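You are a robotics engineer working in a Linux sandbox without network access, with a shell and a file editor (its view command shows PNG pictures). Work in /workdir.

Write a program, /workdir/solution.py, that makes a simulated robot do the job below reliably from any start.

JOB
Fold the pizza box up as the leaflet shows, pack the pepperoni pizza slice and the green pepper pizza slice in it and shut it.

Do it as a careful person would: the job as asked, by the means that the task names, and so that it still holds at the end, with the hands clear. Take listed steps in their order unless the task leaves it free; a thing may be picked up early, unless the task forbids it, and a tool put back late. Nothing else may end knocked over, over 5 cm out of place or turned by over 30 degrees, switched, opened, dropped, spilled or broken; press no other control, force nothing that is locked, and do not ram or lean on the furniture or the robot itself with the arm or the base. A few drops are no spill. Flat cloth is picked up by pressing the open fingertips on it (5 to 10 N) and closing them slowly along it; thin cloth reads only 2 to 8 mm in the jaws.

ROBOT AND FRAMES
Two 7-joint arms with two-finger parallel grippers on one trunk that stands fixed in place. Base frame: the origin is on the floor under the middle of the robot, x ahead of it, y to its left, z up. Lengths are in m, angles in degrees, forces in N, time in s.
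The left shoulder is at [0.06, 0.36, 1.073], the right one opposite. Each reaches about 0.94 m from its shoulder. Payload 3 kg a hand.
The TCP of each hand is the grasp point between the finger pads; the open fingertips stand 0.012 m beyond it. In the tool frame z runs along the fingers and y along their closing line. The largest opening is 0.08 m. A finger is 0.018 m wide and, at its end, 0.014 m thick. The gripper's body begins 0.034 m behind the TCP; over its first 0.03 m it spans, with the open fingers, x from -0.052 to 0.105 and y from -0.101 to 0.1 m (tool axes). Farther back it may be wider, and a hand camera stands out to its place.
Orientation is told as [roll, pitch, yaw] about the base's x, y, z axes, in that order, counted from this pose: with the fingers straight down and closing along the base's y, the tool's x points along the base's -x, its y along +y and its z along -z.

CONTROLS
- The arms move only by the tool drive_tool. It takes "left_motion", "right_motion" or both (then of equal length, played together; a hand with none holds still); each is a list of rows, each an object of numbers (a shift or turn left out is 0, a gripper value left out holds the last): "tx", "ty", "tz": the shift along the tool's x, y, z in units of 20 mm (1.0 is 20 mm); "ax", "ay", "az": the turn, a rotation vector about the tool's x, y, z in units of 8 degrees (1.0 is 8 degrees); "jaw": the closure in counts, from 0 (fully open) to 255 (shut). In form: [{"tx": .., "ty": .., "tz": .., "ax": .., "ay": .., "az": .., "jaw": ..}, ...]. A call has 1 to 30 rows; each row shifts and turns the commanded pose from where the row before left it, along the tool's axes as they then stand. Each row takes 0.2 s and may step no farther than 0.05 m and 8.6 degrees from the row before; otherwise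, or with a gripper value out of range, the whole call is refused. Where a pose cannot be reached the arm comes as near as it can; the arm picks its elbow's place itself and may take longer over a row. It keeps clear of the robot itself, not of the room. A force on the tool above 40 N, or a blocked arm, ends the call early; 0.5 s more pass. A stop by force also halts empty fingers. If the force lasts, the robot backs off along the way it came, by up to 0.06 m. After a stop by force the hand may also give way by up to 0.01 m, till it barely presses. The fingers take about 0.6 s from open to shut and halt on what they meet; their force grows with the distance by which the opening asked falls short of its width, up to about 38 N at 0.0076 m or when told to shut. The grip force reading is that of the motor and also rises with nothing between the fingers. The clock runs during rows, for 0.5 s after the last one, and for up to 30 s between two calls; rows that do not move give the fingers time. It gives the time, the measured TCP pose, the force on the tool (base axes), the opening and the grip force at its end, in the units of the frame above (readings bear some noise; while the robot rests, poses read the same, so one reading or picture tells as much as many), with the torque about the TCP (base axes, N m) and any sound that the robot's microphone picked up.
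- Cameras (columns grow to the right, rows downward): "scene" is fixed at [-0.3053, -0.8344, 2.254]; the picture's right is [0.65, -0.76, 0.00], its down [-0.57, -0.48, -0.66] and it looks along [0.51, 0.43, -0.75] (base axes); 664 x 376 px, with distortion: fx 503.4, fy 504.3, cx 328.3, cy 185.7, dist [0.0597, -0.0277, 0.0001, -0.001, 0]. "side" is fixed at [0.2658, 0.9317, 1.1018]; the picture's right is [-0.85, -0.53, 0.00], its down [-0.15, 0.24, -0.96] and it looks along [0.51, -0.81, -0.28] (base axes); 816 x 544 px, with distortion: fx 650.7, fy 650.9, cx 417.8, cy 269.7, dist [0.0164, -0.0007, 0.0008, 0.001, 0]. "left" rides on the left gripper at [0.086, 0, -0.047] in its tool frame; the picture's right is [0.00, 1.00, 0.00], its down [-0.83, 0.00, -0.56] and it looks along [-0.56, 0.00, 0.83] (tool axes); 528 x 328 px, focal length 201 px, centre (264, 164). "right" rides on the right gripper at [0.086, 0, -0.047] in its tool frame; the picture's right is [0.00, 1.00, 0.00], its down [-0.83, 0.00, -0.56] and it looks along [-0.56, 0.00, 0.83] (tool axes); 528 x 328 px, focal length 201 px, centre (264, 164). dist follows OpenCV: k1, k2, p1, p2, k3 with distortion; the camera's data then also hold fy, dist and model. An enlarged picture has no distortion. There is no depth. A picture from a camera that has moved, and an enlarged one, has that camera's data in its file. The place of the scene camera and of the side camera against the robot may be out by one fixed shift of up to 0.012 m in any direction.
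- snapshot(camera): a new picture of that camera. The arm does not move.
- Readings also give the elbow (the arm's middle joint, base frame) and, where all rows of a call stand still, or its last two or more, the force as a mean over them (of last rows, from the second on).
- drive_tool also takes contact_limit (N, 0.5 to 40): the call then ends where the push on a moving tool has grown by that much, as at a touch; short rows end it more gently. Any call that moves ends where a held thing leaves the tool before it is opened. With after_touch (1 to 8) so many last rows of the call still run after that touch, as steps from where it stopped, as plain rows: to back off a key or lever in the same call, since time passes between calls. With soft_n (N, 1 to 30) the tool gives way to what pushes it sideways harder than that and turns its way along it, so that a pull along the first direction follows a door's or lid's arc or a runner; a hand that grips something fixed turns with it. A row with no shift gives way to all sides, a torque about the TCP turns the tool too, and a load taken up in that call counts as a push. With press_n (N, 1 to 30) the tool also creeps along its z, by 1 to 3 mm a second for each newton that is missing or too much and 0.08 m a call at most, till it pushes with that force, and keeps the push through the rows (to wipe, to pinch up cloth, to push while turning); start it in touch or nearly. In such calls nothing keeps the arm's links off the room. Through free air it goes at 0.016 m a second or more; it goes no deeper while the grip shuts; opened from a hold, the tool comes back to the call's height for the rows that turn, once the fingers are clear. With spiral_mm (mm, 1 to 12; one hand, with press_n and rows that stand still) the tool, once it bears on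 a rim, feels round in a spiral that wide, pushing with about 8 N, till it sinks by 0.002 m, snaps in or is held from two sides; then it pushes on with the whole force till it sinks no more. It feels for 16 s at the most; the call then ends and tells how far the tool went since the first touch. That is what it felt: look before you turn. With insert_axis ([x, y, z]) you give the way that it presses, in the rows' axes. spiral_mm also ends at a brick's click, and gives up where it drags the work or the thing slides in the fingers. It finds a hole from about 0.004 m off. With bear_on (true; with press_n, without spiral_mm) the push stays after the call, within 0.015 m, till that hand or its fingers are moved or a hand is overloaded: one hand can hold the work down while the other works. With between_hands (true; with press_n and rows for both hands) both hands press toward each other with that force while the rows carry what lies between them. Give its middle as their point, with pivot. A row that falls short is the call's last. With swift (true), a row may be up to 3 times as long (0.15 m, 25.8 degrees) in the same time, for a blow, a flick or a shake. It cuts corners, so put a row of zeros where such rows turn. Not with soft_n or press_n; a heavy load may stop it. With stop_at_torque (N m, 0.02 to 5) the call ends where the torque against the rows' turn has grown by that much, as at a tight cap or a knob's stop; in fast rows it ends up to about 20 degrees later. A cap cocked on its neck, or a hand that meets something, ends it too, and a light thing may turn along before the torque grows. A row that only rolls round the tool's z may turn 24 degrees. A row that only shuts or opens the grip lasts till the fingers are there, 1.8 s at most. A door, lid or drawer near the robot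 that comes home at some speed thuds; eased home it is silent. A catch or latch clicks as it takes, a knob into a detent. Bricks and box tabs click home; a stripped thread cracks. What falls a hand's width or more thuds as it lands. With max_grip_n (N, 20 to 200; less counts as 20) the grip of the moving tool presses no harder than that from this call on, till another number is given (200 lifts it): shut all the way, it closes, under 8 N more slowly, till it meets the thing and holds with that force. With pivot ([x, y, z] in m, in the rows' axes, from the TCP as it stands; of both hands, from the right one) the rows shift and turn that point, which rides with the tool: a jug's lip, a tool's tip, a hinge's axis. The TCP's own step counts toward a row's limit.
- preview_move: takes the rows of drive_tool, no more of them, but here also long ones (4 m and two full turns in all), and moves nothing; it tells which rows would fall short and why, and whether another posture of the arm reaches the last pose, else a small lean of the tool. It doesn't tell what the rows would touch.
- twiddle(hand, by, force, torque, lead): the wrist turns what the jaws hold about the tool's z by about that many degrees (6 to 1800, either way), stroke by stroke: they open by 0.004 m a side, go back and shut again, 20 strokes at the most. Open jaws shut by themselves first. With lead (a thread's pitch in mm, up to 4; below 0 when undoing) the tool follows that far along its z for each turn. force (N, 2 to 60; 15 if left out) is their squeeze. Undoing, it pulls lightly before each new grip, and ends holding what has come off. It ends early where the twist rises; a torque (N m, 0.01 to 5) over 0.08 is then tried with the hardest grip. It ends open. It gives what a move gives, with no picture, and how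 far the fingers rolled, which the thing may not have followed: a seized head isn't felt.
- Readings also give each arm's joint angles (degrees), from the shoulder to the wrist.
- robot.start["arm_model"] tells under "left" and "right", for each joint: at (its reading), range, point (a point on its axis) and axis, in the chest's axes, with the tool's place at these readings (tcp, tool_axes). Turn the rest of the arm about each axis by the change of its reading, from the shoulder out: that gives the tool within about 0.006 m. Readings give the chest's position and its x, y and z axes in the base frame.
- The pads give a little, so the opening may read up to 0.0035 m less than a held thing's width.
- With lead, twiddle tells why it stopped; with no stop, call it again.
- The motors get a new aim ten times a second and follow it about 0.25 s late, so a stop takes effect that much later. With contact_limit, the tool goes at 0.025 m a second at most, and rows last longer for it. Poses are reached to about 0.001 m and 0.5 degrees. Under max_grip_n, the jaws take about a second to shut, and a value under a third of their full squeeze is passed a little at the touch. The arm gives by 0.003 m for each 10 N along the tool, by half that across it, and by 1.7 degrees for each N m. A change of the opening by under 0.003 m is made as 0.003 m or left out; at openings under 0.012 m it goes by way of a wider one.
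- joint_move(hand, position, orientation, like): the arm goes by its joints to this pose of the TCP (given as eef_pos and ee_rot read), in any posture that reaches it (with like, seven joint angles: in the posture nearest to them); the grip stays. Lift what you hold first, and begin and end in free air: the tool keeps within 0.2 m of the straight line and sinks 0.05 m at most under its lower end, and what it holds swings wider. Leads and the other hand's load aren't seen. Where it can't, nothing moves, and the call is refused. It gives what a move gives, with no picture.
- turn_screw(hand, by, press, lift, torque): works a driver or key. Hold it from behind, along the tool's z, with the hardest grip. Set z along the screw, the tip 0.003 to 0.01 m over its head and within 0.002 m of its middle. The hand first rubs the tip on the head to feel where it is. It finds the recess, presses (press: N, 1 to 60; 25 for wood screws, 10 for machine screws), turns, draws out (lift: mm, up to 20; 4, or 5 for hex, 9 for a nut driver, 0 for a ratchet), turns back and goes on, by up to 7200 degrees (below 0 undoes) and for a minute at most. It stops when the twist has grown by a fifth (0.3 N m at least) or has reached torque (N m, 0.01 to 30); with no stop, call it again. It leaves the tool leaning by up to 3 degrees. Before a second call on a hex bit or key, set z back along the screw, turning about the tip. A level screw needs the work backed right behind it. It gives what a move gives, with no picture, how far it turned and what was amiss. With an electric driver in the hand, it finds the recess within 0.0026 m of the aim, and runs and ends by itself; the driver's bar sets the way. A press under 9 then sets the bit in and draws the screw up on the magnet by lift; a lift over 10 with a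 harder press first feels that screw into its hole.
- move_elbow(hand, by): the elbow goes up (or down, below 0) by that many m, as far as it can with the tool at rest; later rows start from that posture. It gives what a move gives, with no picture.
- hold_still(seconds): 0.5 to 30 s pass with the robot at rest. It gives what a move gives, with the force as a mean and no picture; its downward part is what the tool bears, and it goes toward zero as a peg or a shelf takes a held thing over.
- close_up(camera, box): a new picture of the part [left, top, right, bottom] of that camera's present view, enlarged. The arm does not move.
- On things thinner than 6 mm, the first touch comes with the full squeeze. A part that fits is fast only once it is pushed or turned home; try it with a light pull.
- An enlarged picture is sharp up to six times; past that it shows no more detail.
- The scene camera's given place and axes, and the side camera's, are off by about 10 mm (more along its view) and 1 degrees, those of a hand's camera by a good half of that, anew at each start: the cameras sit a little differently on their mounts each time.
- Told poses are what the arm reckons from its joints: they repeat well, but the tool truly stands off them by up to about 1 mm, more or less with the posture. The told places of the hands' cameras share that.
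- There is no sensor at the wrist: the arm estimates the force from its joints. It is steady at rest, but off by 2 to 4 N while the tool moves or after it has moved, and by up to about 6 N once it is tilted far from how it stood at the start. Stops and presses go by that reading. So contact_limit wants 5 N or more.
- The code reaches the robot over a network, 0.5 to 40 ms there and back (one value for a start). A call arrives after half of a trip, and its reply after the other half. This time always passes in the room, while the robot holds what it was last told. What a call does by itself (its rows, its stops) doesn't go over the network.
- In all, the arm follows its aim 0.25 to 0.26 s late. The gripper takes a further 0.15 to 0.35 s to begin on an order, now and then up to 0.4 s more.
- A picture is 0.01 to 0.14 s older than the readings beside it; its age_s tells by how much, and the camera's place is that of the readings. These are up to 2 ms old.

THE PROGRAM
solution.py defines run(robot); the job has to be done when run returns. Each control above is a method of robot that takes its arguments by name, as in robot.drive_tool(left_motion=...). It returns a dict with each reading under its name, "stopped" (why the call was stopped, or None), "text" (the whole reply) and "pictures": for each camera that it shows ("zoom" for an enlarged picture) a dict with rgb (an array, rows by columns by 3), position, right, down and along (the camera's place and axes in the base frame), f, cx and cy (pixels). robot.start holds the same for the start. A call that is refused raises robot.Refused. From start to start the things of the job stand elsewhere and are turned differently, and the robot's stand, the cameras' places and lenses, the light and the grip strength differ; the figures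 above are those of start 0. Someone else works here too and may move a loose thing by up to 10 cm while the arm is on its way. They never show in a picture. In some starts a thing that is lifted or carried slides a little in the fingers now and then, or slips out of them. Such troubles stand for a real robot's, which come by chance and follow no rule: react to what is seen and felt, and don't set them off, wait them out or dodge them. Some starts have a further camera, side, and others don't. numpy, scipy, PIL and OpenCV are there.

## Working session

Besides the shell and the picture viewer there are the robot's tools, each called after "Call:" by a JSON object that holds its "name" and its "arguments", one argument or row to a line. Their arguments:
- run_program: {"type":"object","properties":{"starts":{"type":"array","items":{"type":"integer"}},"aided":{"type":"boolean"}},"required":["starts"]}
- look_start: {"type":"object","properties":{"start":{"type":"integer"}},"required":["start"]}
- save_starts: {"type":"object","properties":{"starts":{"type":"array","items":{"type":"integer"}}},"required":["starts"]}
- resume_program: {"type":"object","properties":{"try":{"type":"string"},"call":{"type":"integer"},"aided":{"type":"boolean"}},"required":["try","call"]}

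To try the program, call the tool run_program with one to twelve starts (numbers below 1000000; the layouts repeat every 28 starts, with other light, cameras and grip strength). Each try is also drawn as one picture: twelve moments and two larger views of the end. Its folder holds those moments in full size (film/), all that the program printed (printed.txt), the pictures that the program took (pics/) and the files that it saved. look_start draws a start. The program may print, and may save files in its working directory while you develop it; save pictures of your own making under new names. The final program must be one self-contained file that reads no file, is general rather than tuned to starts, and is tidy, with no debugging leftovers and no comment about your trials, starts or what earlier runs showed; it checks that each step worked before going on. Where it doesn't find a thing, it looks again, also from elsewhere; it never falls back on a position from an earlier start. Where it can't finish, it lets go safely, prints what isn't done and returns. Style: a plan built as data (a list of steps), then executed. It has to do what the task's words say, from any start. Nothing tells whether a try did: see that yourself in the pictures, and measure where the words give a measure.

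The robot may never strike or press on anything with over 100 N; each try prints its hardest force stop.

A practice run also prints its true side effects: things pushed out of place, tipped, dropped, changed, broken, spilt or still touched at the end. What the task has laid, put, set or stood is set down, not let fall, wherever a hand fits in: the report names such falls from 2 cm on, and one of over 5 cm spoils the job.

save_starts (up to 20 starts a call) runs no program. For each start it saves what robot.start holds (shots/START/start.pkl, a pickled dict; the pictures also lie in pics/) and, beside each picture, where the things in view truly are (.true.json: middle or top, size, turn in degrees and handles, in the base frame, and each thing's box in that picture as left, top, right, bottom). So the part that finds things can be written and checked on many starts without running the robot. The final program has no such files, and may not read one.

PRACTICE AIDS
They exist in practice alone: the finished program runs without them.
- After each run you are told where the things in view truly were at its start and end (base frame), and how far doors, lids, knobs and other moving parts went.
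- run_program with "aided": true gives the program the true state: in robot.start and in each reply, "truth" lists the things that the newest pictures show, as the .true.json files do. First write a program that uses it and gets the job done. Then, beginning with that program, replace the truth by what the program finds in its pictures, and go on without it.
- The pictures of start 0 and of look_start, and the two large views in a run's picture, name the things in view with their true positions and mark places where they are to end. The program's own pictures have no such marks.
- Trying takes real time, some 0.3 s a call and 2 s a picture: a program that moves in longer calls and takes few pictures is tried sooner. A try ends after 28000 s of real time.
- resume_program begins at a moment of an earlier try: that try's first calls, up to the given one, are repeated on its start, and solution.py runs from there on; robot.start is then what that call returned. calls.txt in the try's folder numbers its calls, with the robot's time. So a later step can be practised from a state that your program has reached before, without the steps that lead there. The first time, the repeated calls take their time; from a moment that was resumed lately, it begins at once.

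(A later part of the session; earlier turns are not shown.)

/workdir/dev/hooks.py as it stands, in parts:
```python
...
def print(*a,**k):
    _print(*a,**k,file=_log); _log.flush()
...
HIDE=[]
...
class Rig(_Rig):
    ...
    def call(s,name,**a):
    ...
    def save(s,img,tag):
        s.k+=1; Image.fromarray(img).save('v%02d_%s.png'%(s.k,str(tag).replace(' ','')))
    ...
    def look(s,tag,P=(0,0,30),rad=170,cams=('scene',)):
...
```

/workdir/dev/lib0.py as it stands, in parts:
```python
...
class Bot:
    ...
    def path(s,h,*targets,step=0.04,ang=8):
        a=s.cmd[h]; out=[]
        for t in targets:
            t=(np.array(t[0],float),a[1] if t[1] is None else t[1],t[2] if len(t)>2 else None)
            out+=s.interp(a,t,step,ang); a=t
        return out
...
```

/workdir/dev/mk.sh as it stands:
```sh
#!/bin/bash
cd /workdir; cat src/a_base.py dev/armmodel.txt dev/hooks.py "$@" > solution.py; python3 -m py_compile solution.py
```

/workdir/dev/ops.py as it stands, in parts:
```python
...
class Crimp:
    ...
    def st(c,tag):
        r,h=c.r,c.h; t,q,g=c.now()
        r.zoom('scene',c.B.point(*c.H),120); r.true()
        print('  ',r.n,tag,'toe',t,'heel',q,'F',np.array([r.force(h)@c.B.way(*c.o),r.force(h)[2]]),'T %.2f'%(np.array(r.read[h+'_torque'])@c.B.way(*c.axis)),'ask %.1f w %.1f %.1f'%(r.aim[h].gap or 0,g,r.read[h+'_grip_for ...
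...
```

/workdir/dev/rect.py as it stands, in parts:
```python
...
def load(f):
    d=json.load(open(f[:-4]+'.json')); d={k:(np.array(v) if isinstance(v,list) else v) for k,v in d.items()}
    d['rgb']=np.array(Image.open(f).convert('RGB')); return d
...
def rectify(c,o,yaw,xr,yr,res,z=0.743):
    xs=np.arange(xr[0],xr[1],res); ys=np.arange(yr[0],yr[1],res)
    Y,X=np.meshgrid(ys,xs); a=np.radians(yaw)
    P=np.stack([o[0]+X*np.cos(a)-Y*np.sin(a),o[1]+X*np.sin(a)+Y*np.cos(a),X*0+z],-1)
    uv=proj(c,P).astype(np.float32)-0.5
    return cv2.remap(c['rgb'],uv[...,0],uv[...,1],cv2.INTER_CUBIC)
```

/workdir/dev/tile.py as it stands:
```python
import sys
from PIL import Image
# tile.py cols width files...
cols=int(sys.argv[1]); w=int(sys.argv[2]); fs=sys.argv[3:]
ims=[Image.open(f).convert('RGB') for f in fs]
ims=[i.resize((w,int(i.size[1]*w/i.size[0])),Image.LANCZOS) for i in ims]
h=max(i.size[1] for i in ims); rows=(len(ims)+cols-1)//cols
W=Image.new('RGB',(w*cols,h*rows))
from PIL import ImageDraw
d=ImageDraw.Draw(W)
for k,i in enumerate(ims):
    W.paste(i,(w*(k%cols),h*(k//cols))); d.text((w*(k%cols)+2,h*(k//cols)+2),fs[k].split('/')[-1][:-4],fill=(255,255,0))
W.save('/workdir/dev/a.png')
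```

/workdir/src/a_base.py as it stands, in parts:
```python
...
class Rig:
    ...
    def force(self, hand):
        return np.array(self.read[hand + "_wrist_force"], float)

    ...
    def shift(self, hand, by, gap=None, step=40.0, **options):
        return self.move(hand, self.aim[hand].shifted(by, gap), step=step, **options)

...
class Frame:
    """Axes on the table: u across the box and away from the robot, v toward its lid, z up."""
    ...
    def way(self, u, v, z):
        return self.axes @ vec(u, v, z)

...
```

```bash
cd /workdir && cat runs/050_start1/log.txt | cut -c1-190; python3 dev/tile.py 4 400 $(ls runs/050_start1/v*.png | tail -16)
```

```text
LOOK 2 s [639.8  86.2] -3.0 t 0 0.741 Lbear=85 Llidwing=78 Lside=90 lidflap=98 Rbear=86 Rlidwing=90 Rside=89
   7 over toe [-24.2  15. ] heel [-104.2   14.6] F [0.6 5.6] T 0.33 ask 0.0 w 80.0 0.0 153.5 [0. 0.]
LOOK 9 over [639.8  86.2] -3.0 t 0 0.741 Lbear=85 Llidwing=154 Lside=90 lidflap=98 Rbear=86 Rlidwing=90 Rside=89
LOOK 12 rest [639.8  86.2] -3.0 t 0 0.741 Lbear=85 Llidwing=92 Lside=90 lidflap=98 Rbear=86 Rlidwing=90 Rside=89
  22 ask 64.0 r tip [-0.2 -0.8  3.6] err [-0.1 -0.4 -0.6] F [-1.4 -0.2 -1.2] w 64.4 0.0 cl (502, 521)
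  24 ask 60.0 r tip [-0.2 -0.8  3.6] err [-0.1 -0.4 -0.6] F [-1.4 -0.1 -1.3] w 60.1 0.0 cl (502, 521)
  26 ask 56.5 r tip [-0.2 -0.8  3.6] err [-0.1 -0.4 -0.6] F [-1.4 -0.2 -1.2] w 56.2 0.1 cl (502, 521)
  28 ask 53.0 r tip [-0.2 -0.8  3.8] err [-0.1 -0.4 -0.4] F [-1.6 -0.2 -0.7] w 51.9 1.8 cl (502, 521)
  29 up r tip [ 0.1  0.3 29.3] err [ 0.1  0.4 -0.7] F [-1.6  0.2 -2.1] w 52.3 2.2 cl (496, 514)
  33 down r tip [  1.1 -29.6   8.7] err [1.1 0.4 1.1] F [ 1.  -0.1  2.1] w 51.9 2.6 cl (215, 186)
LOOK 36 packed [637.8  84.4] -2.9 t 0 0.741 Lbear=85 Llidwing=92 Lside=90 lidflap=98 Rbear=86 Rlidwing=90 Rside=89
{'name': 'pepperoni pizza slice', 'centre': [0.639, 0.056, 0.752], 'size': [0.054, 0.13, 0.018], 'yaw': -93.0, 'tilt': 0, 'foot_top_z': [0.743, 0.761], 'n': 36}
  43 ask 64.0 r tip [-0.2 -0.8  4.4] err [ 0.2 -0.4 -0.3] F [-1.4 -0.9  0. ] w 64.0 0.1 cl (562, 600)
  45 ask 60.0 r tip [-0.2 -0.8  4.4] err [ 0.2 -0.4 -0.3] F [-1.4 -0.8  0. ] w 60.1 0.1 cl (562, 600)
  47 ask 56.5 r tip [-0.2 -0.8  4.4] err [ 0.2 -0.4 -0.3] F [-1.5 -0.8  0. ] w 56.2 0.0 cl (562, 600)
  49 ask 53.0 r tip [-0.2 -0.8  4.6] err [ 0.2 -0.4 -0.1] F [-1.3 -0.7  0.2] w 51.9 1.3 cl (562, 600)
  50 up r tip [-0.4  0.2 29.7] err [-0.5  0.2 -0.3] F [-0.6 -0.6 -2. ] w 52.3 2.3 cl (560, 601)
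  54 down r tip [ 1.  44.7  7.9] err [ 1.  -0.3  0.3] F [2.4 2.1 1.8] w 51.9 2.2 cl (146, 116)
LOOK 57 packed [637.8  84.4] -2.9 t 0 0.741 Lbear=85 Llidwing=92 Lside=90 lidflap=98 Rbear=86 Rlidwing=90 Rside=89
{'name': 'green pepper pizza slice', 'centre': [0.641, 0.129, 0.752], 'size': [0.054, 0.13, 0.018], 'yaw': -93.0, 'tilt': 0, 'foot_top_z': [0.743, 0.761], 'n': 57}
  63 press r tip [-91.5 -29.9  28.3] err [1.1 1.  4.9] F [-1.5  2.5  7.8] w 2.7 21.1 cl (242, 260)
LOOK 64 held [639.   84.6] -2.9 t 0 0.741 Lbear=85 Llidwing=92 Lside=90 lidflap=98 Rbear=86 Rlidwing=90 Rside=89
  69 pinch l tip [ 86.7 239.5  17.6] err [-0.3 -0.5  0.1] F [-1.  -1.5  0. ] w 2.7 21.4 cl (226, 223)
LOOK 72 swung [640.   82.6] -3.5 t 2 0.744 bwall=38 Lbear=87 Llidwing=92 Lside=91 lid=7 lidflap=97 Rbear=86 Rlidwing=89 Rside=89
LOOK 76 rest [639.   84.2] -3.1 t 0 0.741 bwall=11 Lbear=85 Llidwing=92 Lside=90 lid=-2 lidflap=97 Rbear=86 Rlidwing=90 Rside=89
  80 lid up l tip [ -0.3 105.7 221.6] err [-0.3  0.1 -0.6] F [0.8 1.  0. ] w 49.9 0.2 cl (121, 108)
LOOK 81 up [639.  84.] -3.1 t 0 0.741 bwall=82 Lbear=89 Llidwing=92 Lside=90 lid=11 lidflap=97 Rbear=89 Rlidwing=90 Rside=89
  89 block r tip [   0.2 -103.1   24.5] err [ 0.3 -0.1  0.5] F [ 2.2  1.5 -1.1] w 49.5 0.0 cl (273, 201)
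LOOK 90 free [638.8  84. ] -3.1 t 0 0.741 bwall=84 Lbear=89 Llidwing=92 Lside=90 lid=8 lidflap=97 Rbear=89 Rlidwing=90 Rside=89
  91 35 l tip [  0.3  22.3 171. ] err [ 0.2 -0.3  0.3] F [-0.2  0.6  0.6] w 49.9 0.1 cl (176, 105)
  91 35 r tip [   0.4 -103.2   24.5] err [ 0.3 -0.2  0.5] F [ 2.1  1.6 -1.1] w 49.5 0.1 cl (176, 105)
LOOK 92 c35 [638.8  83.4] -2.9 t 0 0.741 bwall=90 Lbear=90 Llidwing=92 Lside=90 lid=34 lidflap=97 Rbear=90 Rlidwing=90 Rside=89
  93 45 l tip [  0.6   7.4 150. ] err [ 0.5 -0.1  0.2] F [-1.   1.5  0.3] w 49.9 0.0 cl (154, 79)
  93 45 r tip [   0.1 -102.6   24.5] err [ 0.3 -0.2  0.5] F [ 2.4  1.8 -0.7] w 49.5 0.0 cl (154, 79)
LOOK 94 c45 [638.8  83.4] -2.9 t 0 0.741 bwall=90 Lbear=90 Llidwing=92 Lside=90 lid=44 lidflap=97 Rbear=90 Rlidwing=90 Rside=89
  95 55 l tip [  0.1  -7.4 131.2] err [0.1 0.  0.6] F [-0.5 -0.   1.2] w 49.9 0.0 cl (134, 54)
  95 55 r tip [   0.  -102.5   24.5] err [ 0.2 -0.1  0.5] F [ 2.4  1.7 -0.7] w 49.5 0.0 cl (134, 54)
LOOK 96 c55 [638.8  83.6] -2.9 t 0 0.741 bwall=90 Lbear=90 Llidwing=92 Lside=90 lid=54 lidflap=97 Rbear=90 Rlidwing=90 Rside=89
  97 65 l tip [ -0.  -18.8 109.7] err [-0.  -0.1  0.4] F [ 0.7 -0.4  0.9] w 49.5 0.0 cl (119, 32)
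  97 65 r tip [   0.1 -102.8   24.4] err [ 0.3 -0.2  0.4] F [ 2.5  1.8 -0.7] w 49.5 0.0 cl (119, 32)
LOOK 98 c65 [638.8  83.6] -2.9 t 0 0.741 bwall=90 Lbear=90 Llidwing=92 Lside=90 lid=64 lidflap=97 Rbear=90 Rlidwing=90 Rside=89
  99 72 l tip [  0.7 -24.8  93.9] err [ 0.7 -0.5  0.4] F [-0.2  0.4  0. ] w 49.9 0.0 cl (111, 21)
  99 72 r tip [   0.1 -102.8   24.4] err [ 0.3 -0.2  0.4] F [ 2.4  1.7 -0.7] w 49.5 0.1 cl (111, 21)
LOOK 100 c72 [638.8  83.8] -3.0 t 0 0.741 bwall=90 Lbear=90 Llidwing=92 Lside=90 lid=71 lidflap=97 Rbear=90 Rlidwing=90 Rside=89
  101 78 l tip [  0.1 -27.4  80.3] err [0.1 0.1 0.8] F [-0.2 -0.8  1. ] w 49.9 0.2 cl (108, 20)
  101 78 r tip [   0.4 -103.    24.4] err [ 0.3 -0.2  0.4] F [ 2.5  1.8 -0.7] w 49.5 0.0 cl (108, 20)
LOOK 102 c78 [638.8  84. ] -3.1 t 0 0.741 bwall=90 Lbear=90 Llidwing=92 Lside=90 lid=77 lidflap=97 Rbear=90 Rlidwing=90 Rside=89
  103 84 l tip [  0.1 -28.9  65.5] err [0.  0.3 0.1] F [-0.3 -0.7  0.7] w 49.9 0.3 cl (102, 18)
  103 84 r tip [   0.5 -103.2   24.4] err [ 0.4 -0.2  0.4] F [ 1.9  1.8 -0.6] w 49.5 0.1 cl (102, 18)
LOOK 104 c84 [638.8  84.2] -3.0 t 0 0.741 bwall=90 Lbear=90 Llidwing=92 Lside=90 lid=83 lidflap=97 Rbear=90 Rlidwing=90 Rside=89
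  105 90 l tip [ -0.1 -29.6  51.9] err [-0.1 -0.   0.7] F [-0.4 -0.7  2.7] w 49.9 0.0 cl (99, 18)
  105 90 r tip [   0.4 -103.4   24.5] err [ 0.3 -0.2  0.5] F [ 1.8  1.8 -0.5] w 49.5 0.1 cl (99, 18)
LOOK 106 c90 [638.8  84.2] -3.0 t 0 0.741 bwall=90 Lbear=90 Llidwing=92 Lside=90 lid=89 lidflap=97 Rbear=90 Rlidwing=90 Rside=89
LOOK 108 held [638.8  84.2] -3.0 t 0 0.741 bwall=90 Lbear=90 Llidwing=92 Lside=90 lid=89 lidflap=97 Rbear=90 Rlidwing=90 Rside=89
LOOK 110 free [638.8  84.2] -3.0 t 0 0.741 bwall=90 Lbear=90 Llidwing=92 Lside=90 lid=85 lidflap=97 Rbear=90 Rlidwing=90 Rside=89
LOOK 112 free [638.8  84.2] -3.0 t 0 0.741 bwall=88 Lbear=89 Llidwing=92 Lside=90 lid=82 lidflap=97 Rbear=89 Rlidwing=90 Rside=89
LOOK 114 free [638.8  84.2] -3.0 t 0 0.741 bwall=86 Lbear=89 Llidwing=92 Lside=90 lid=79 lidflap=97 Rbear=89 Rlidwing=90 Rside=89
LOOK 117 free [638.8  84.2] -3.0 t 0 0.741 bwall=52 Lbear=87 Llidwing=92 Lside=90 lid=55 lidflap=97 Rbear=86 Rlidwing=90 Rside=89
```

View /workdir/dev/a.png

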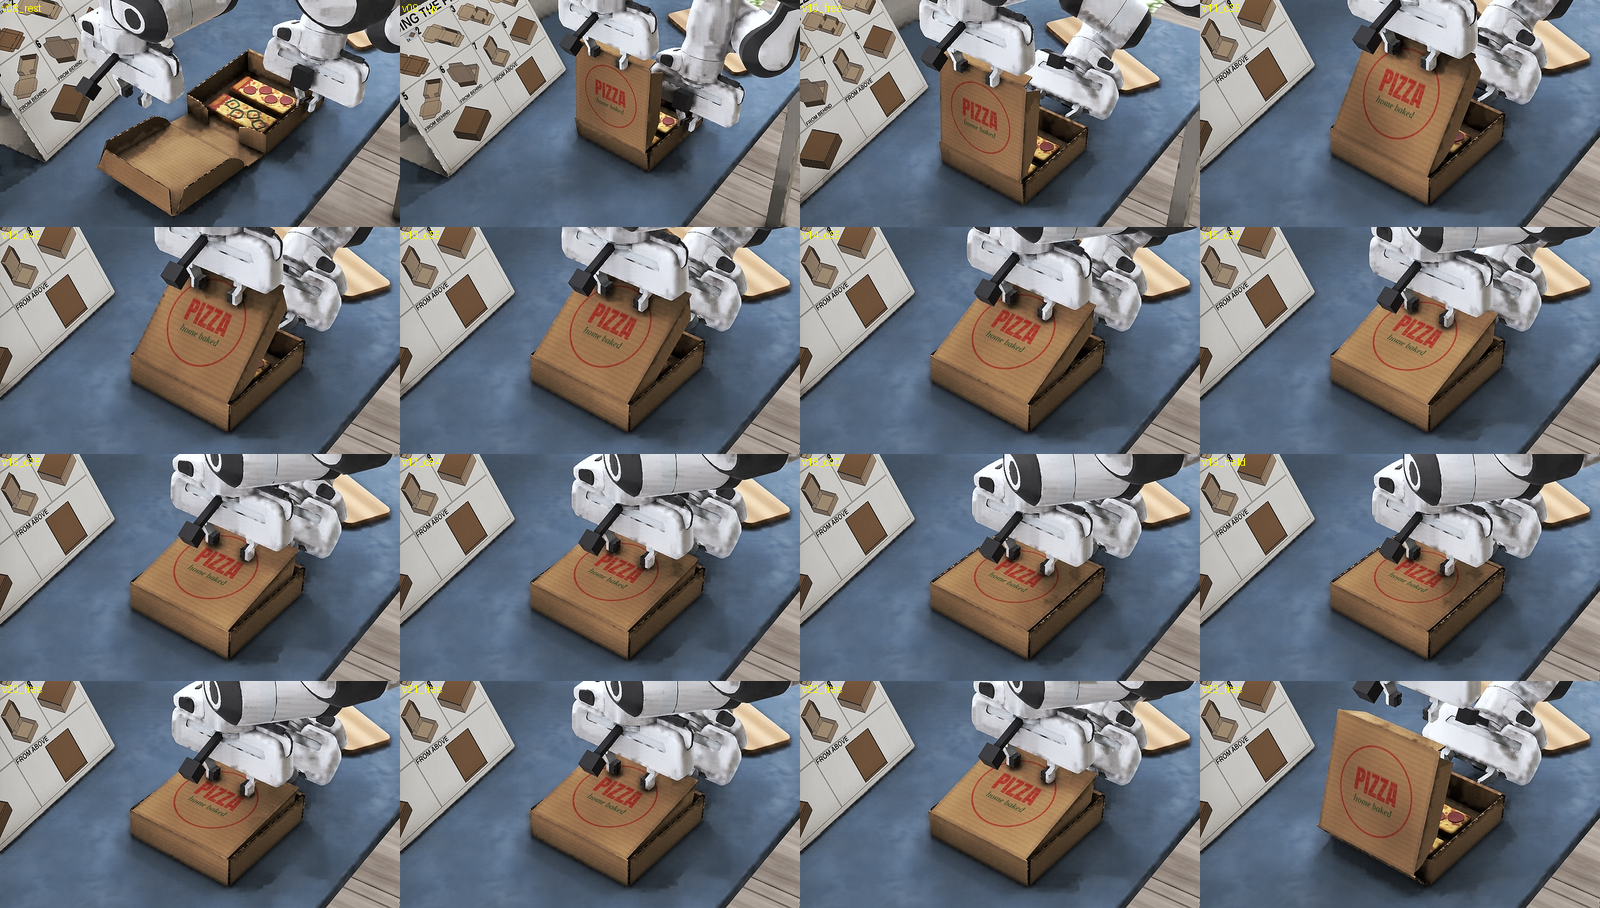

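```bash
cd /workdir && sed -n 480,484p runs/050_start1/calls.txt; cat > dev/e21.py <<'EOF'
HIDE[:]=["front ear"]
def run(robot):
    r=Rig(robot); r.B=Frame((638.8,84.2,740),-3); B=r.B; K,F='left','right'
    for k in range(5):
        r.shift(K,-Z*1.5,step=1); r.st(K,k); r.look('p',(0,30,60),120)
        if r.force(K)[2]>22: break
    r.call('hold_still',seconds=25); r.look('held',(0,30,60),120)
    r.shift(K,Z*12,step=3); r.look('free',(0,30,60),120)
    r.shift(K,B.way(0,50,130)); r.call('hold_still',seconds=5);r.look('free',(0,30,60),170)
    print(r.T)
EOF
dev/mk.sh dev/ops.py dev/e21.py
```

```text
480 679.0 s drive_tool
481 679.0 s close_up
482 689.7 s hold_still
483 689.7 s close_up
484 691.1 s drive_tool
```

Call:
{"name": "resume_program", "arguments": {
  "try": "runs/050_start1",
  "call": 482,
  "aided": true
}}

```text
start 1: the program ran to its end; ended at 729 s after 18 calls; force stops 0; side effects: pizza box lid is still touched; picture: runs/051_start1/film.png
truly, at the start (base frame, m): pizza box middle [0.642, 0.087, 0.741], turned -3.0 degrees; pepperoni pizza slice middle [0.618, -0.292, 0.761], turned -115.0 degrees; pizza box inside top [0.642, 0.088, 0.743], turned -3.0 degrees; green pepper pizza slice middle [0.759, -0.367, 0.761], turned -120.0 degrees; pizza box left back ear middle [0.532, 0.212, 0.741], turned to 0.0 degrees (shut 90.0, open 0.0); pizza box back wall middle [0.648, 0.207, 0.741], turned to -0.0 degrees (shut 90.0, open 0.0); pizza box left side middle [0.526, 0.092, 0.741], turned to 0.0 degrees (shut 90.0, open 0.0); pizza box left lid wing middle [0.548, 0.331, 0.741], turned to 0.0 degrees (shut 90.0, open 0.0); pizza box lid middle [0.653, 0.323, 0.741], turned to 0.0 degrees (shut 90.0, open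 0.0); pizza box right back ear middle [0.763, 0.201, 0.741], turned to 0.0 degrees (shut 90.0, open 0.0); pizza box right side middle [0.757, 0.081, 0.741], turned to 0.0 degrees (shut 90.0, open 0.0); pizza box left front ear middle [0.521, -0.03, 0.741], turned to -0.0 degrees (shut 90.0, open 0.0); serving board middle [0.688, -0.329, 0.746], turned -118.0 degrees; pizza box front wall middle [0.636, -0.034, 0.741], turned to -0.0 degrees (shut 90.0, open 0.0); pizza box wall top middle [0.635, -0.061, 0.741], turned to -0.0 degrees (shut 90.0, open 0.0); pizza box right lid wing middle [0.759, 0.321, 0.741], turned to 0.0 degrees (shut 90.0, open 0.0)
truly, at the end (base frame, m): pizza box middle [0.639, 0.084, 0.741], turned -3.0 degrees; pepperoni pizza slice middle [0.639, 0.055, 0.752], turned -93.0 degrees; pizza box inside top [0.639, 0.086, 0.743], turned -3.0 degrees; green pepper pizza slice middle [0.642, 0.128, 0.752], turned -93.0 degrees; pizza box front wall middle [0.634, -0.013, 0.766], turned to 89.5 degrees (shut 90.0, open 0.0); pizza box inner wall middle [0.634, -0.006, 0.767], turned to 99.0 degrees (shut 90.0, open 0.0); pizza box wall top middle [0.634, -0.009, 0.79], turned to 80.0 degrees (shut 90.0, open 0.0); pizza box lid flap middle [0.638, 0.075, 0.919], turned to 97.3 degrees (shut 90.0, open 0.0); pizza box lid middle [0.642, 0.143, 0.86], turned to 58.4 degrees (shut 90.0, open 0.0); pizza box left lid wing middle [0.555, 0.131, 0.851], turned to 91.4 degrees (shut 90.0, open 0.0); pizza box right lid wing middle [0.728, 0.122, 0.851], turned to 89.6 degrees (shut 90.0, open 0.0); pizza box right side middle [0.731, 0.079, 0.766], turned to 89.4 degrees (shut 90.0, open 0.0); pizza box left side middle [0.547, 0.089, 0.766], turned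 to 89.6 degrees (shut 90.0, open 0.0); pizza box back wall middle [0.644, 0.189, 0.764], turned to 68.3 degrees (shut 90.0, open 0.0); pizza box left back ear middle [0.579, 0.181, 0.766], turned to 88.1 degrees (shut 90.0, open 0.0); pizza box right back ear middle [0.709, 0.175, 0.766], turned to 88.0 degrees (shut 90.0, open 0.0)
truly, parts that move: pizza box left back ear turns from 90 (shut) to 0 (open) degrees: 0 at the start, 0 to 90 on the way, 88.1 at the end; pizza box back wall turns from 90 (shut) to 0 (open) degrees: -0 at the start, -0 to 90.5 on the way, 68.3 at the end; pizza box left side turns from 90 (shut) to 0 (open) degrees: 0 at the start, 0 to 90.6 on the way, 89.6 at the end; pizza box left lid wing turns from 90 (shut) to 0 (open) degrees: 0 at the start, 0 to 153.9 on the way, 91.4 at the end; pizza box lid turns from 90 (shut) to 0 (open) degrees: 0 at the start, -1.8 to 91.8 on the way, 58.4 at the end; pizza box right back ear turns from 90 (shut) to 0 (open) degrees: 0 at the start, 0 to 90 on the way, 88 at the end; pizza box right side turns from 90 (shut) to 0 (open) degrees: 0 at the start, 0 to 89.4 on the way, 89.4 at the end; pizza box left front ear turns from 90 (shut) to 0 (open) degrees: -0 at the start, -0 to -0 on the way, -0 at the end
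```

```bash
cd /workdir && cat runs/051_start1/log.txt | cut -c1-1500
```

```text
  1 0 l tip [ -0.1 -29.6  50.6] err [-0.   0.1  0.5] F [-0.6 -0.8  2.1] w 49.9 0.1 cl (99, 19)
LOOK 3 p [638.8  84.2] -3.0 t 0 0.741 bwall=90 fwall=90 innerwall=99 Lbear=90 Llidwing=92 Lside=90 lid=90 lidflap=97 Rbear=90 Rlidwing=90 Rside=89 walltop=80
  4 1 l tip [ -0.2 -29.5  49.1] err [-0.1  0.3  0.5] F [-0.5 -0.5  2.7] w 49.9 0.1 cl (98, 18)
LOOK 5 p [638.8  84.2] -3.0 t 0 0.741 bwall=90 fwall=90 innerwall=99 Lbear=90 Llidwing=92 Lside=90 lid=90 lidflap=97 Rbear=90 Rlidwing=90 Rside=89 walltop=80
  6 2 l tip [ -0.  -29.7  47.6] err [0.1 0.  0.5] F [-0.5 -0.3  2.6] w 49.9 0.3 cl (98, 20)
LOOK 7 p [638.8  84.2] -3.0 t 0 0.741 bwall=90 fwall=90 innerwall=99 Lbear=90 Llidwing=92 Lside=90 lid=91 lidflap=97 Rbear=90 Rlidwing=90 Rside=89 walltop=80
  8 3 l tip [  0.2 -29.7  46. ] err [0.3 0.  0.4] F [-0.7 -0.2  4. ] w 49.9 0.2 cl (98, 21)
LOOK 9 p [638.8  84.2] -3.0 t 0 0.741 bwall=90 fwall=90 innerwall=99 Lbear=90 Llidwing=92 Lside=90 lid=92 lidflap=97 Rbear=90 Rlidwing=90 Rside=89 walltop=80
  10 4 l tip [  0.2 -29.7  45.9] err [0.3 0.  1.8] F [-1.3  0.2  6.3] w 49.9 0.9 cl (98, 20)
LOOK 11 p [638.8  84.2] -3.0 t 0 0.741 bwall=90 fwall=90 innerwall=99 Lbear=90 Llidwing=92 Lside=90 lid=92 lidflap=97 Rbear=90 Rlidwing=90 Rside=89 walltop=80
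LOOK 13 held [639.   84.2] -3.1 t 0 0.741 bwall=90 fwall=90 innerwall=99 Lbear=90 Llidwing=92 Lside=90 lid=92 lidflap=97 Rbear=90 Rlidwing=90 Rside=89 walltop=80
LOOK 15 free [639.   84.2] -3.1 t 0 0.741 bwall=90 fwall=90 innerwall=99 Lbear=90 Llidwing=92 Lside=90 lid=88 lidflap=97 Rbear=90 Rlidwing=90 Rside=89 walltop=80
LOOK 18 free [639.   84.2] -3.1 t 0 0.741 bwall=68 fwall=90 innerwall=99 Lbear=88 Llidwing=91 Lside=90 lid=58 lidflap=97 Rbear=88 Rlidwing=90 Rside=89 walltop=80
{'pizza box': {'name': 'pizza box', 'centre': [0.639, 0.084, 0.741], 'size': [0.183, 0.193, 0.003], 'yaw': -3.0, 'tilt': 0, 'foot_top_z': [0.74, 0.743], 'n': 18}, 'pepperoni pizza slice': {'name': 'pepperoni pizza slice', 'centre': [0.639, 0.055, 0.752], 'size': [0.054, 0.13, 0.018], 'yaw': -93.0, 'tilt': 0, 'foot_top_z': [0.743, 0.761], 'n': 18}, 'inside': {'name': 'pizza box inside', 'top': [0.639, 0.086, 0.743], 'size': [0.156, 0.156], 'yaw': -3.0, 'n': 18}, 'green pepper pizza slice': {'name': 'green pepper pizza slice', 'centre': [0.642, 0.128, 0.752], 'size': [0.054, 0.13, 0.018], 'yaw': -93.0, 'tilt': 0, 'foot_top_z': [0.743, 0.761], 'n': 18}, 'front wall': {'name': 'pizza box front wall', 'centre': [0.634, -0.013, 0.766], 'moves': 'turns', 'axis': [-1.0, 0.05, 0.0], 'pivot': [0.634, -0.012, 0.741], 'now': 89.5, 'shut_open': [90.0, 0.0], 'n': 18}, 'inner wall': {'name': 'pizza box inner wall', 'centre': [0.634, -0.006, 0.767], 'handles': [[0.634, -0.005, 0.751]], 'moves': 'turns', 'axis': [-1.0, 0.05, 0.0], 'pivot': [0.634, -0.006, 0.791], 'now': 99.0, 'shut_open': [90.0, 0.0], 'n': 18}, 'wall top': {'name': 'pizza box wall top', 'centre': [0.634, -0.009, 0.79], 'moves': 'turns', 'axis': [-1.0, 0.05, 0.0], 'pivot': [0.634, -0.013, 0.789], 'now': 80.0, 'shut_open': [90.0, 0.0], 'n': 18},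 'lid flap': {'name': 'pizza box lid flap', 'centre': [0.638, 0.075, 0.919], 'handles': [[0.638, 0.066, 0.91]], 'moves': 'turns', 'axis': [1.0, -0.05, 0.0], 'pivot': [0.639, 0.089, 0.933
```

```bash
cd /workdir && cat dev/rect.py; cat dev/offl.py; cat dev/e1.py dev/e2.py | head -80; ls runs/004_start1/pics | head -40; cat runs/051_start1/log.txt | tail -1 | cut -c1400-4000
```

```text
import numpy as np, json, cv2
from PIL import Image
def load(f):
    d=json.load(open(f[:-4]+'.json')); d={k:(np.array(v) if isinstance(v,list) else v) for k,v in d.items()}
    d['rgb']=np.array(Image.open(f).convert('RGB')); return d
def proj(c,P):
    d=P-c['position']; z=d@c['along']; x=d@c['right']/z; y=d@c['down']/z
    if 'dist' in c:
        k1,k2,p1,p2,k3=c['dist']; r2=x*x+y*y; k=1+k1*r2+k2*r2*r2+k3*r2**3
        x,y=x*k+2*p1*x*y+p2*(r2+2*x*x),y*k+p1*(r2+2*y*y)+2*p2*x*y
    return np.stack([c['cx']+c['f']*x,c['cy']+c.get('fy',c['f'])*y],-1)
def rectify(c,o,yaw,xr,yr,res,z=0.743):
    xs=np.arange(xr[0],xr[1],res); ys=np.arange(yr[0],yr[1],res)
    Y,X=np.meshgrid(ys,xs); a=np.radians(yaw)
    P=np.stack([o[0]+X*np.cos(a)-Y*np.sin(a),o[1]+X*np.sin(a)+Y*np.cos(a),X*0+z],-1)
    uv=proj(c,P).astype(np.float32)-0.5
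    return cv2.remap(c['rgb'],uv[...,0],uv[...,1],cv2.INTER_CUBIC)
import os; os.makedirs('/tmp/o',exist_ok=True); os.chdir('/tmp/o')
exec(open('/workdir/src/a_base.py').read()+open('/workdir/dev/armmodel.txt').read()+open('/workdir/dev/hooks.py').read())
print=_print
d=pickle.load(open('/workdir/shots/1/start.pkl','rb'))
class _R: start=d
rig=Rig(_R)
def clear2(pl,pr,ql=None,qr=None,sw=15):
    rig.read=dict(d); m=[]
    for h,p,q in(('left',pl,ql),('right',pr,qr)):
        if q is None: q,e=rig.arms[h].posture(p,sw); m.append(round(e,1))
        rig.read[h+'_joint angles']=q; rig.read[h+'_grip_width']=(p.gap or 20)/1000
    return clearance(rig),m
def run(robot):
    b=Bot(robot)
    t0=time.time()
    r=b.go('left',V(0.50,0.1,1.0),rpy2R([0,25,0]))
    print(r['text'],r['pictures'].keys(),time.time()-t0)
    for y in (0.0,0.17,0.35):
        r=b.go('left',V(0.58,y,0.95),rpy2R([0,30,0])); b.st('left')
        r=b.take(robot.snapshot(camera='left'))
        b.take(robot.close_up(camera='left',box=[132,40,396,204]))
    r=b.go('left',V(0.58,0.2,0.95),rpy2R([0,0,0]),0.08)
    b.take(robot.snapshot(camera='side'))
    sd=robot.start['pictures']['side']
    for yaw in (0,45,90):
        r=b.go('left',V(0.58,0.2,0.85),rpy2R([0,0,yaw]),0.04)
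        b.zoom('side',V(0.58,0.2,0.88),0.07,sd)
    print(json.dumps(b.T))
    print([a for a in dir(robot) if a[0]!='_'])
def run(robot):
    b=Bot(robot); sc=robot.start['pictures']['scene']
    B=Frame((0.6422,0.0872),-2.9)
    Rl=B.O(-90,(W,-5))
    Rr=B.O(90,(U,25))
    b.play({'left':b.path('left',(B.P(-100,200,200),Rl,0.08)),'right':b.path('right',(B.P(0,-20,150),Rr,0.08))})
    def look(tag):
        b.zoom('scene',B.P(-50,0,30),0.15,sc); print(tag,b.T['pizza box']['centre'],b.T['left side']['now'])
    for name,Rl,off,w,pen,side in [('xface',B.O(-180,(W,0)),(9,0,12),0.01,7,0),('outer6',B.O(-90,(W,-6)),(0,19,12),0.01,8,0),('pad',B.O(-90,(W,-3.5)),(0,-40,12),0.08,8,0)]:
        b.go('right',B.P(0,-20,25))
        b.go('right',B.P(0,-20,19),step=0.003)
        b.go('right',B.P(0,-20,7),step=0.001); b.st('right')
        look(name); B=trueframe(b); v=75
        b.go('left',tip(B.P(-146,v,50),Rl,off),Rl,w)
        b.go('left',tip(B.P(-146,v,5),Rl,off),step=0.02)
        z0=-0.5
        b.go('left',tip(B.P(-146,v,z0),Rl,off),step=0.001)
        b.go('left',tip(B.P(-139.5+pen,v,z0),Rl,off),step=0.002); b.st('left'); b.st('right')
        L=48-pen
        b.play({'left':[(tip(B.P(-91.5-L*np.cos(t),v,z0+L*np.sin(t)),Rl,off),Rl) for t in np.radians([5,12,20,30,40,50])]}); b.st('left')
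        look('up')
        if b.T['left side']['now']>10:
            for th in (60,75,90):
                t=np.radians(th)
                b.go('left',tip(B.P(-91.5-L*np.cos(t),v,30),Rl,off),step=0.005); b.st('left',th)
                look(th)
        b.go('left',tip(B.P(-165,v,35),Rl,off),step=0.01); b.st('right')
        look('rel')
        if b.T['left side']['now']>3: break
    robot.hold_still(seconds=10)
    look('later'); b.st('right')
000_left.json
000_left.png
000_right.json
000_right.png
000_scene.json
000_scene.png
000_side.json
000_side.png
003_left.json
003_left.png
004_zoom.json
004_zoom.png
006_left.json
006_left.png
007_zoom.json
007_zoom.png
010_left.json
010_left.png
011_zoom.json
011_zoom.png
013_side.json
013_side.png
015_zoom.json
015_zoom.png
017_zoom.json
017_zoom.png
020_zoom.json
020_zoom.png
': [[0.638, 0.066, 0.91]], 'moves': 'turns', 'axis': [1.0, -0.05, 0.0], 'pivot': [0.639, 0.089, 0.933], 'now': 97.3, 'shut_open': [90.0, 0.0], 'n': 18}, 'lid': {'name': 'pizza box lid', 'centre': [0.642, 0.143, 0.86], 'moves': 'turns', 'axis': [1.0, -0.05, 0.0], 'pivot': [0.645, 0.198, 0.786], 'now': 58.4, 'shut_open': [90.0, 0.0], 'n': 18}, 'left lid wing': {'name': 'pizza box left lid wing', 'centre': [0.555, 0.131, 0.851], 'handles': [[0.554, 0.114, 0.852]], 'moves': 'turns', 'axis': [-0.03, -0.6, 0.8], 'pivot': [0.555, 0.148, 0.86], 'now': 91.4, 'shut_open': [90.0, 0.0], 'n': 18}, 'right lid wing': {'name': 'pizza box right lid wing', 'centre': [0.728, 0.122, 0.851], 'handles': [[0.727, 0.105, 0.852]], 'moves': 'turns', 'axis': [0.03, 0.6, -0.8], 'pivot': [0.729, 0.139, 0.86], 'now': 89.6, 'shut_open': [90.0, 0.0], 'n': 18}, 'right side': {'name': 'pizza box right side', 'centre': [0.731, 0.079, 0.766], 'moves': 'turns', 'axis': [-0.05, -1.0, 0.0], 'pivot':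 [0.73, 0.079, 0.741], 'now': 89.4, 'shut_open': [90.0, 0.0], 'n': 18}, 'left side': {'name': 'pizza box left side', 'centre': [0.547, 0.089, 0.766], 'moves': 'turns', 'axis': [0.05, 1.0, 0.0], 'pivot': [0.548, 0.089, 0.741], 'now': 89.6, 'shut_open': [90.0, 0.0], 'n': 18}, 'back wall': {'name': 'pizza box back wall', 'centre': [0.644, 0.189, 0.764], 'moves': 'turns', 'axis': [1.0, -0.05, 0.0], 'pivot': [0.644, 0.181, 0.741], 'now': 68.3, 'shut_open': [90.0, 0.0], 'n': 18}, 'right back ear': {'name': 'pizza box right back ear', 'centre': [0.709, 0.175, 0.766], 'handles': [[0.688, 0.176, 0.762]], 'moves': 'turns', 'axis': [0.01, 0.0, 1.0], 'pivot': [0.735, 0.172, 0.766], 'now': 88.0, 'shut_open': [90.0, 0.0], 'n': 18}, 'left back ear': {'name': 'pizza box left back ear', 'centre': [0.579, 0.181, 0.766], 'handles': [[0.6, 0.181, 0.756]], 'moves': 'turns', 'axis': [0.01, 0.0, -1.0], 'pivot': [0.552, 0.182, 0.766], 'now': 88.1, 'shut_open': [90.0, 0.0], 'n': 18}, 'serving board': {'name': 'serving board', 'centre': [0.688, -0.329, 0.746], 'size': [0.1, 0.33, 0.012], 'yaw': -118.0, 'tilt': 0, 'foot_top_z': [0.74, 0.752], 'n': 2}}
```

```bash
cd /workdir && cat > /tmp/t.py <<'EOF'
import sys; sys.path.insert(0,'/workdir/dev')
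from rect import *
ims=[]
for f in ('003_left','006_left','010_left','011_zoom'):
    c=load('/workdir/runs/004_start1/pics/%s.png'%f)
    im=rectify(c,(0.6422,0.0872),-2.9,(-0.16,0.16),(-0.22,0.39),0.0008)
    ims.append(im)
Image.fromarray(np.vstack([np.hstack(ims[:2]),np.hstack(ims[2:])])).save('/workdir/dev/a.png')
EOF
python3 /tmp/t.py
```

```text
(no output)
```

View /workdir/dev/a.png

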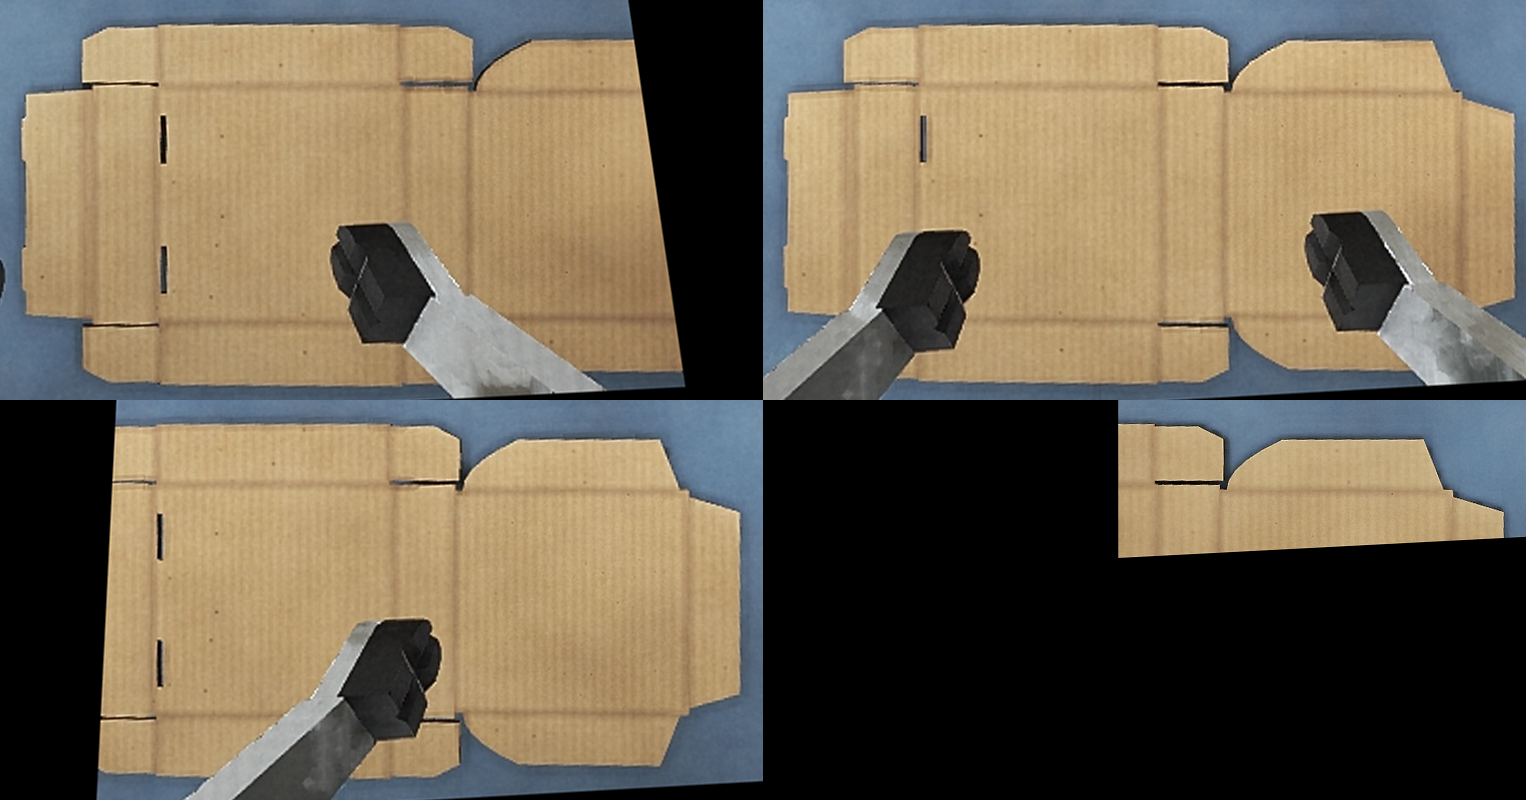

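```bash
cd /workdir && cat dev/summ.py; cat > /tmp/t.py <<'EOF'
import sys; sys.path.insert(0,'/workdir/dev')
from rect import *
import glob
ims=[]
for n in range(28):
    c=load(glob.glob('/workdir/shots/%d/pics/*scene.png'%n)[0])
    im=rectify(c,(0,0),0,(0.25,1.15),(-0.65,0.85),0.004,0.741)[::-1,::-1].copy()
    for x in (0.4,0.6,0.8,1.0):
        for y in (-0.4,-0.2,0,0.2,0.4,0.6): cv2.circle(im,(int((0.85-y)/0.004),int((1.15-x)/0.004)),1,(255,0,0) if y else (255,255,0),-1)
    cv2.putText(im,str(n),(5,20),0,0.6,(255,255,0),2); ims.append(im)
Image.fromarray(np.vstack([np.hstack(ims[i:i+4]) for i in range(0,28,4)])).save('/workdir/dev/a.png')
EOF
python3 /tmp/t.py
```

```text
import json,glob,pickle,numpy as np
for s in range(28):
    T={}
    for f in glob.glob(f'shots/{s}/pics/*.true.json'):
        for t in json.load(open(f))['things']: T[t['name']]=t
    d=pickle.load(open(f'shots/{s}/start.pkl','rb'))
    b=T['pizza box']
    print(s,'box',b['centre'],b['size'],b['yaw'],'side' in d['pictures'], d['left_eef_pos'],d['right_eef_pos'],d['chest position'])
    for n in T:
        if 'slice' in n or 'pizza box' not in n: print('     ',n,T[n].get('centre'),T[n].get('size'),T[n].get('yaw'))
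    print('     ',len(T), T['pizza box inside']['size'])
```

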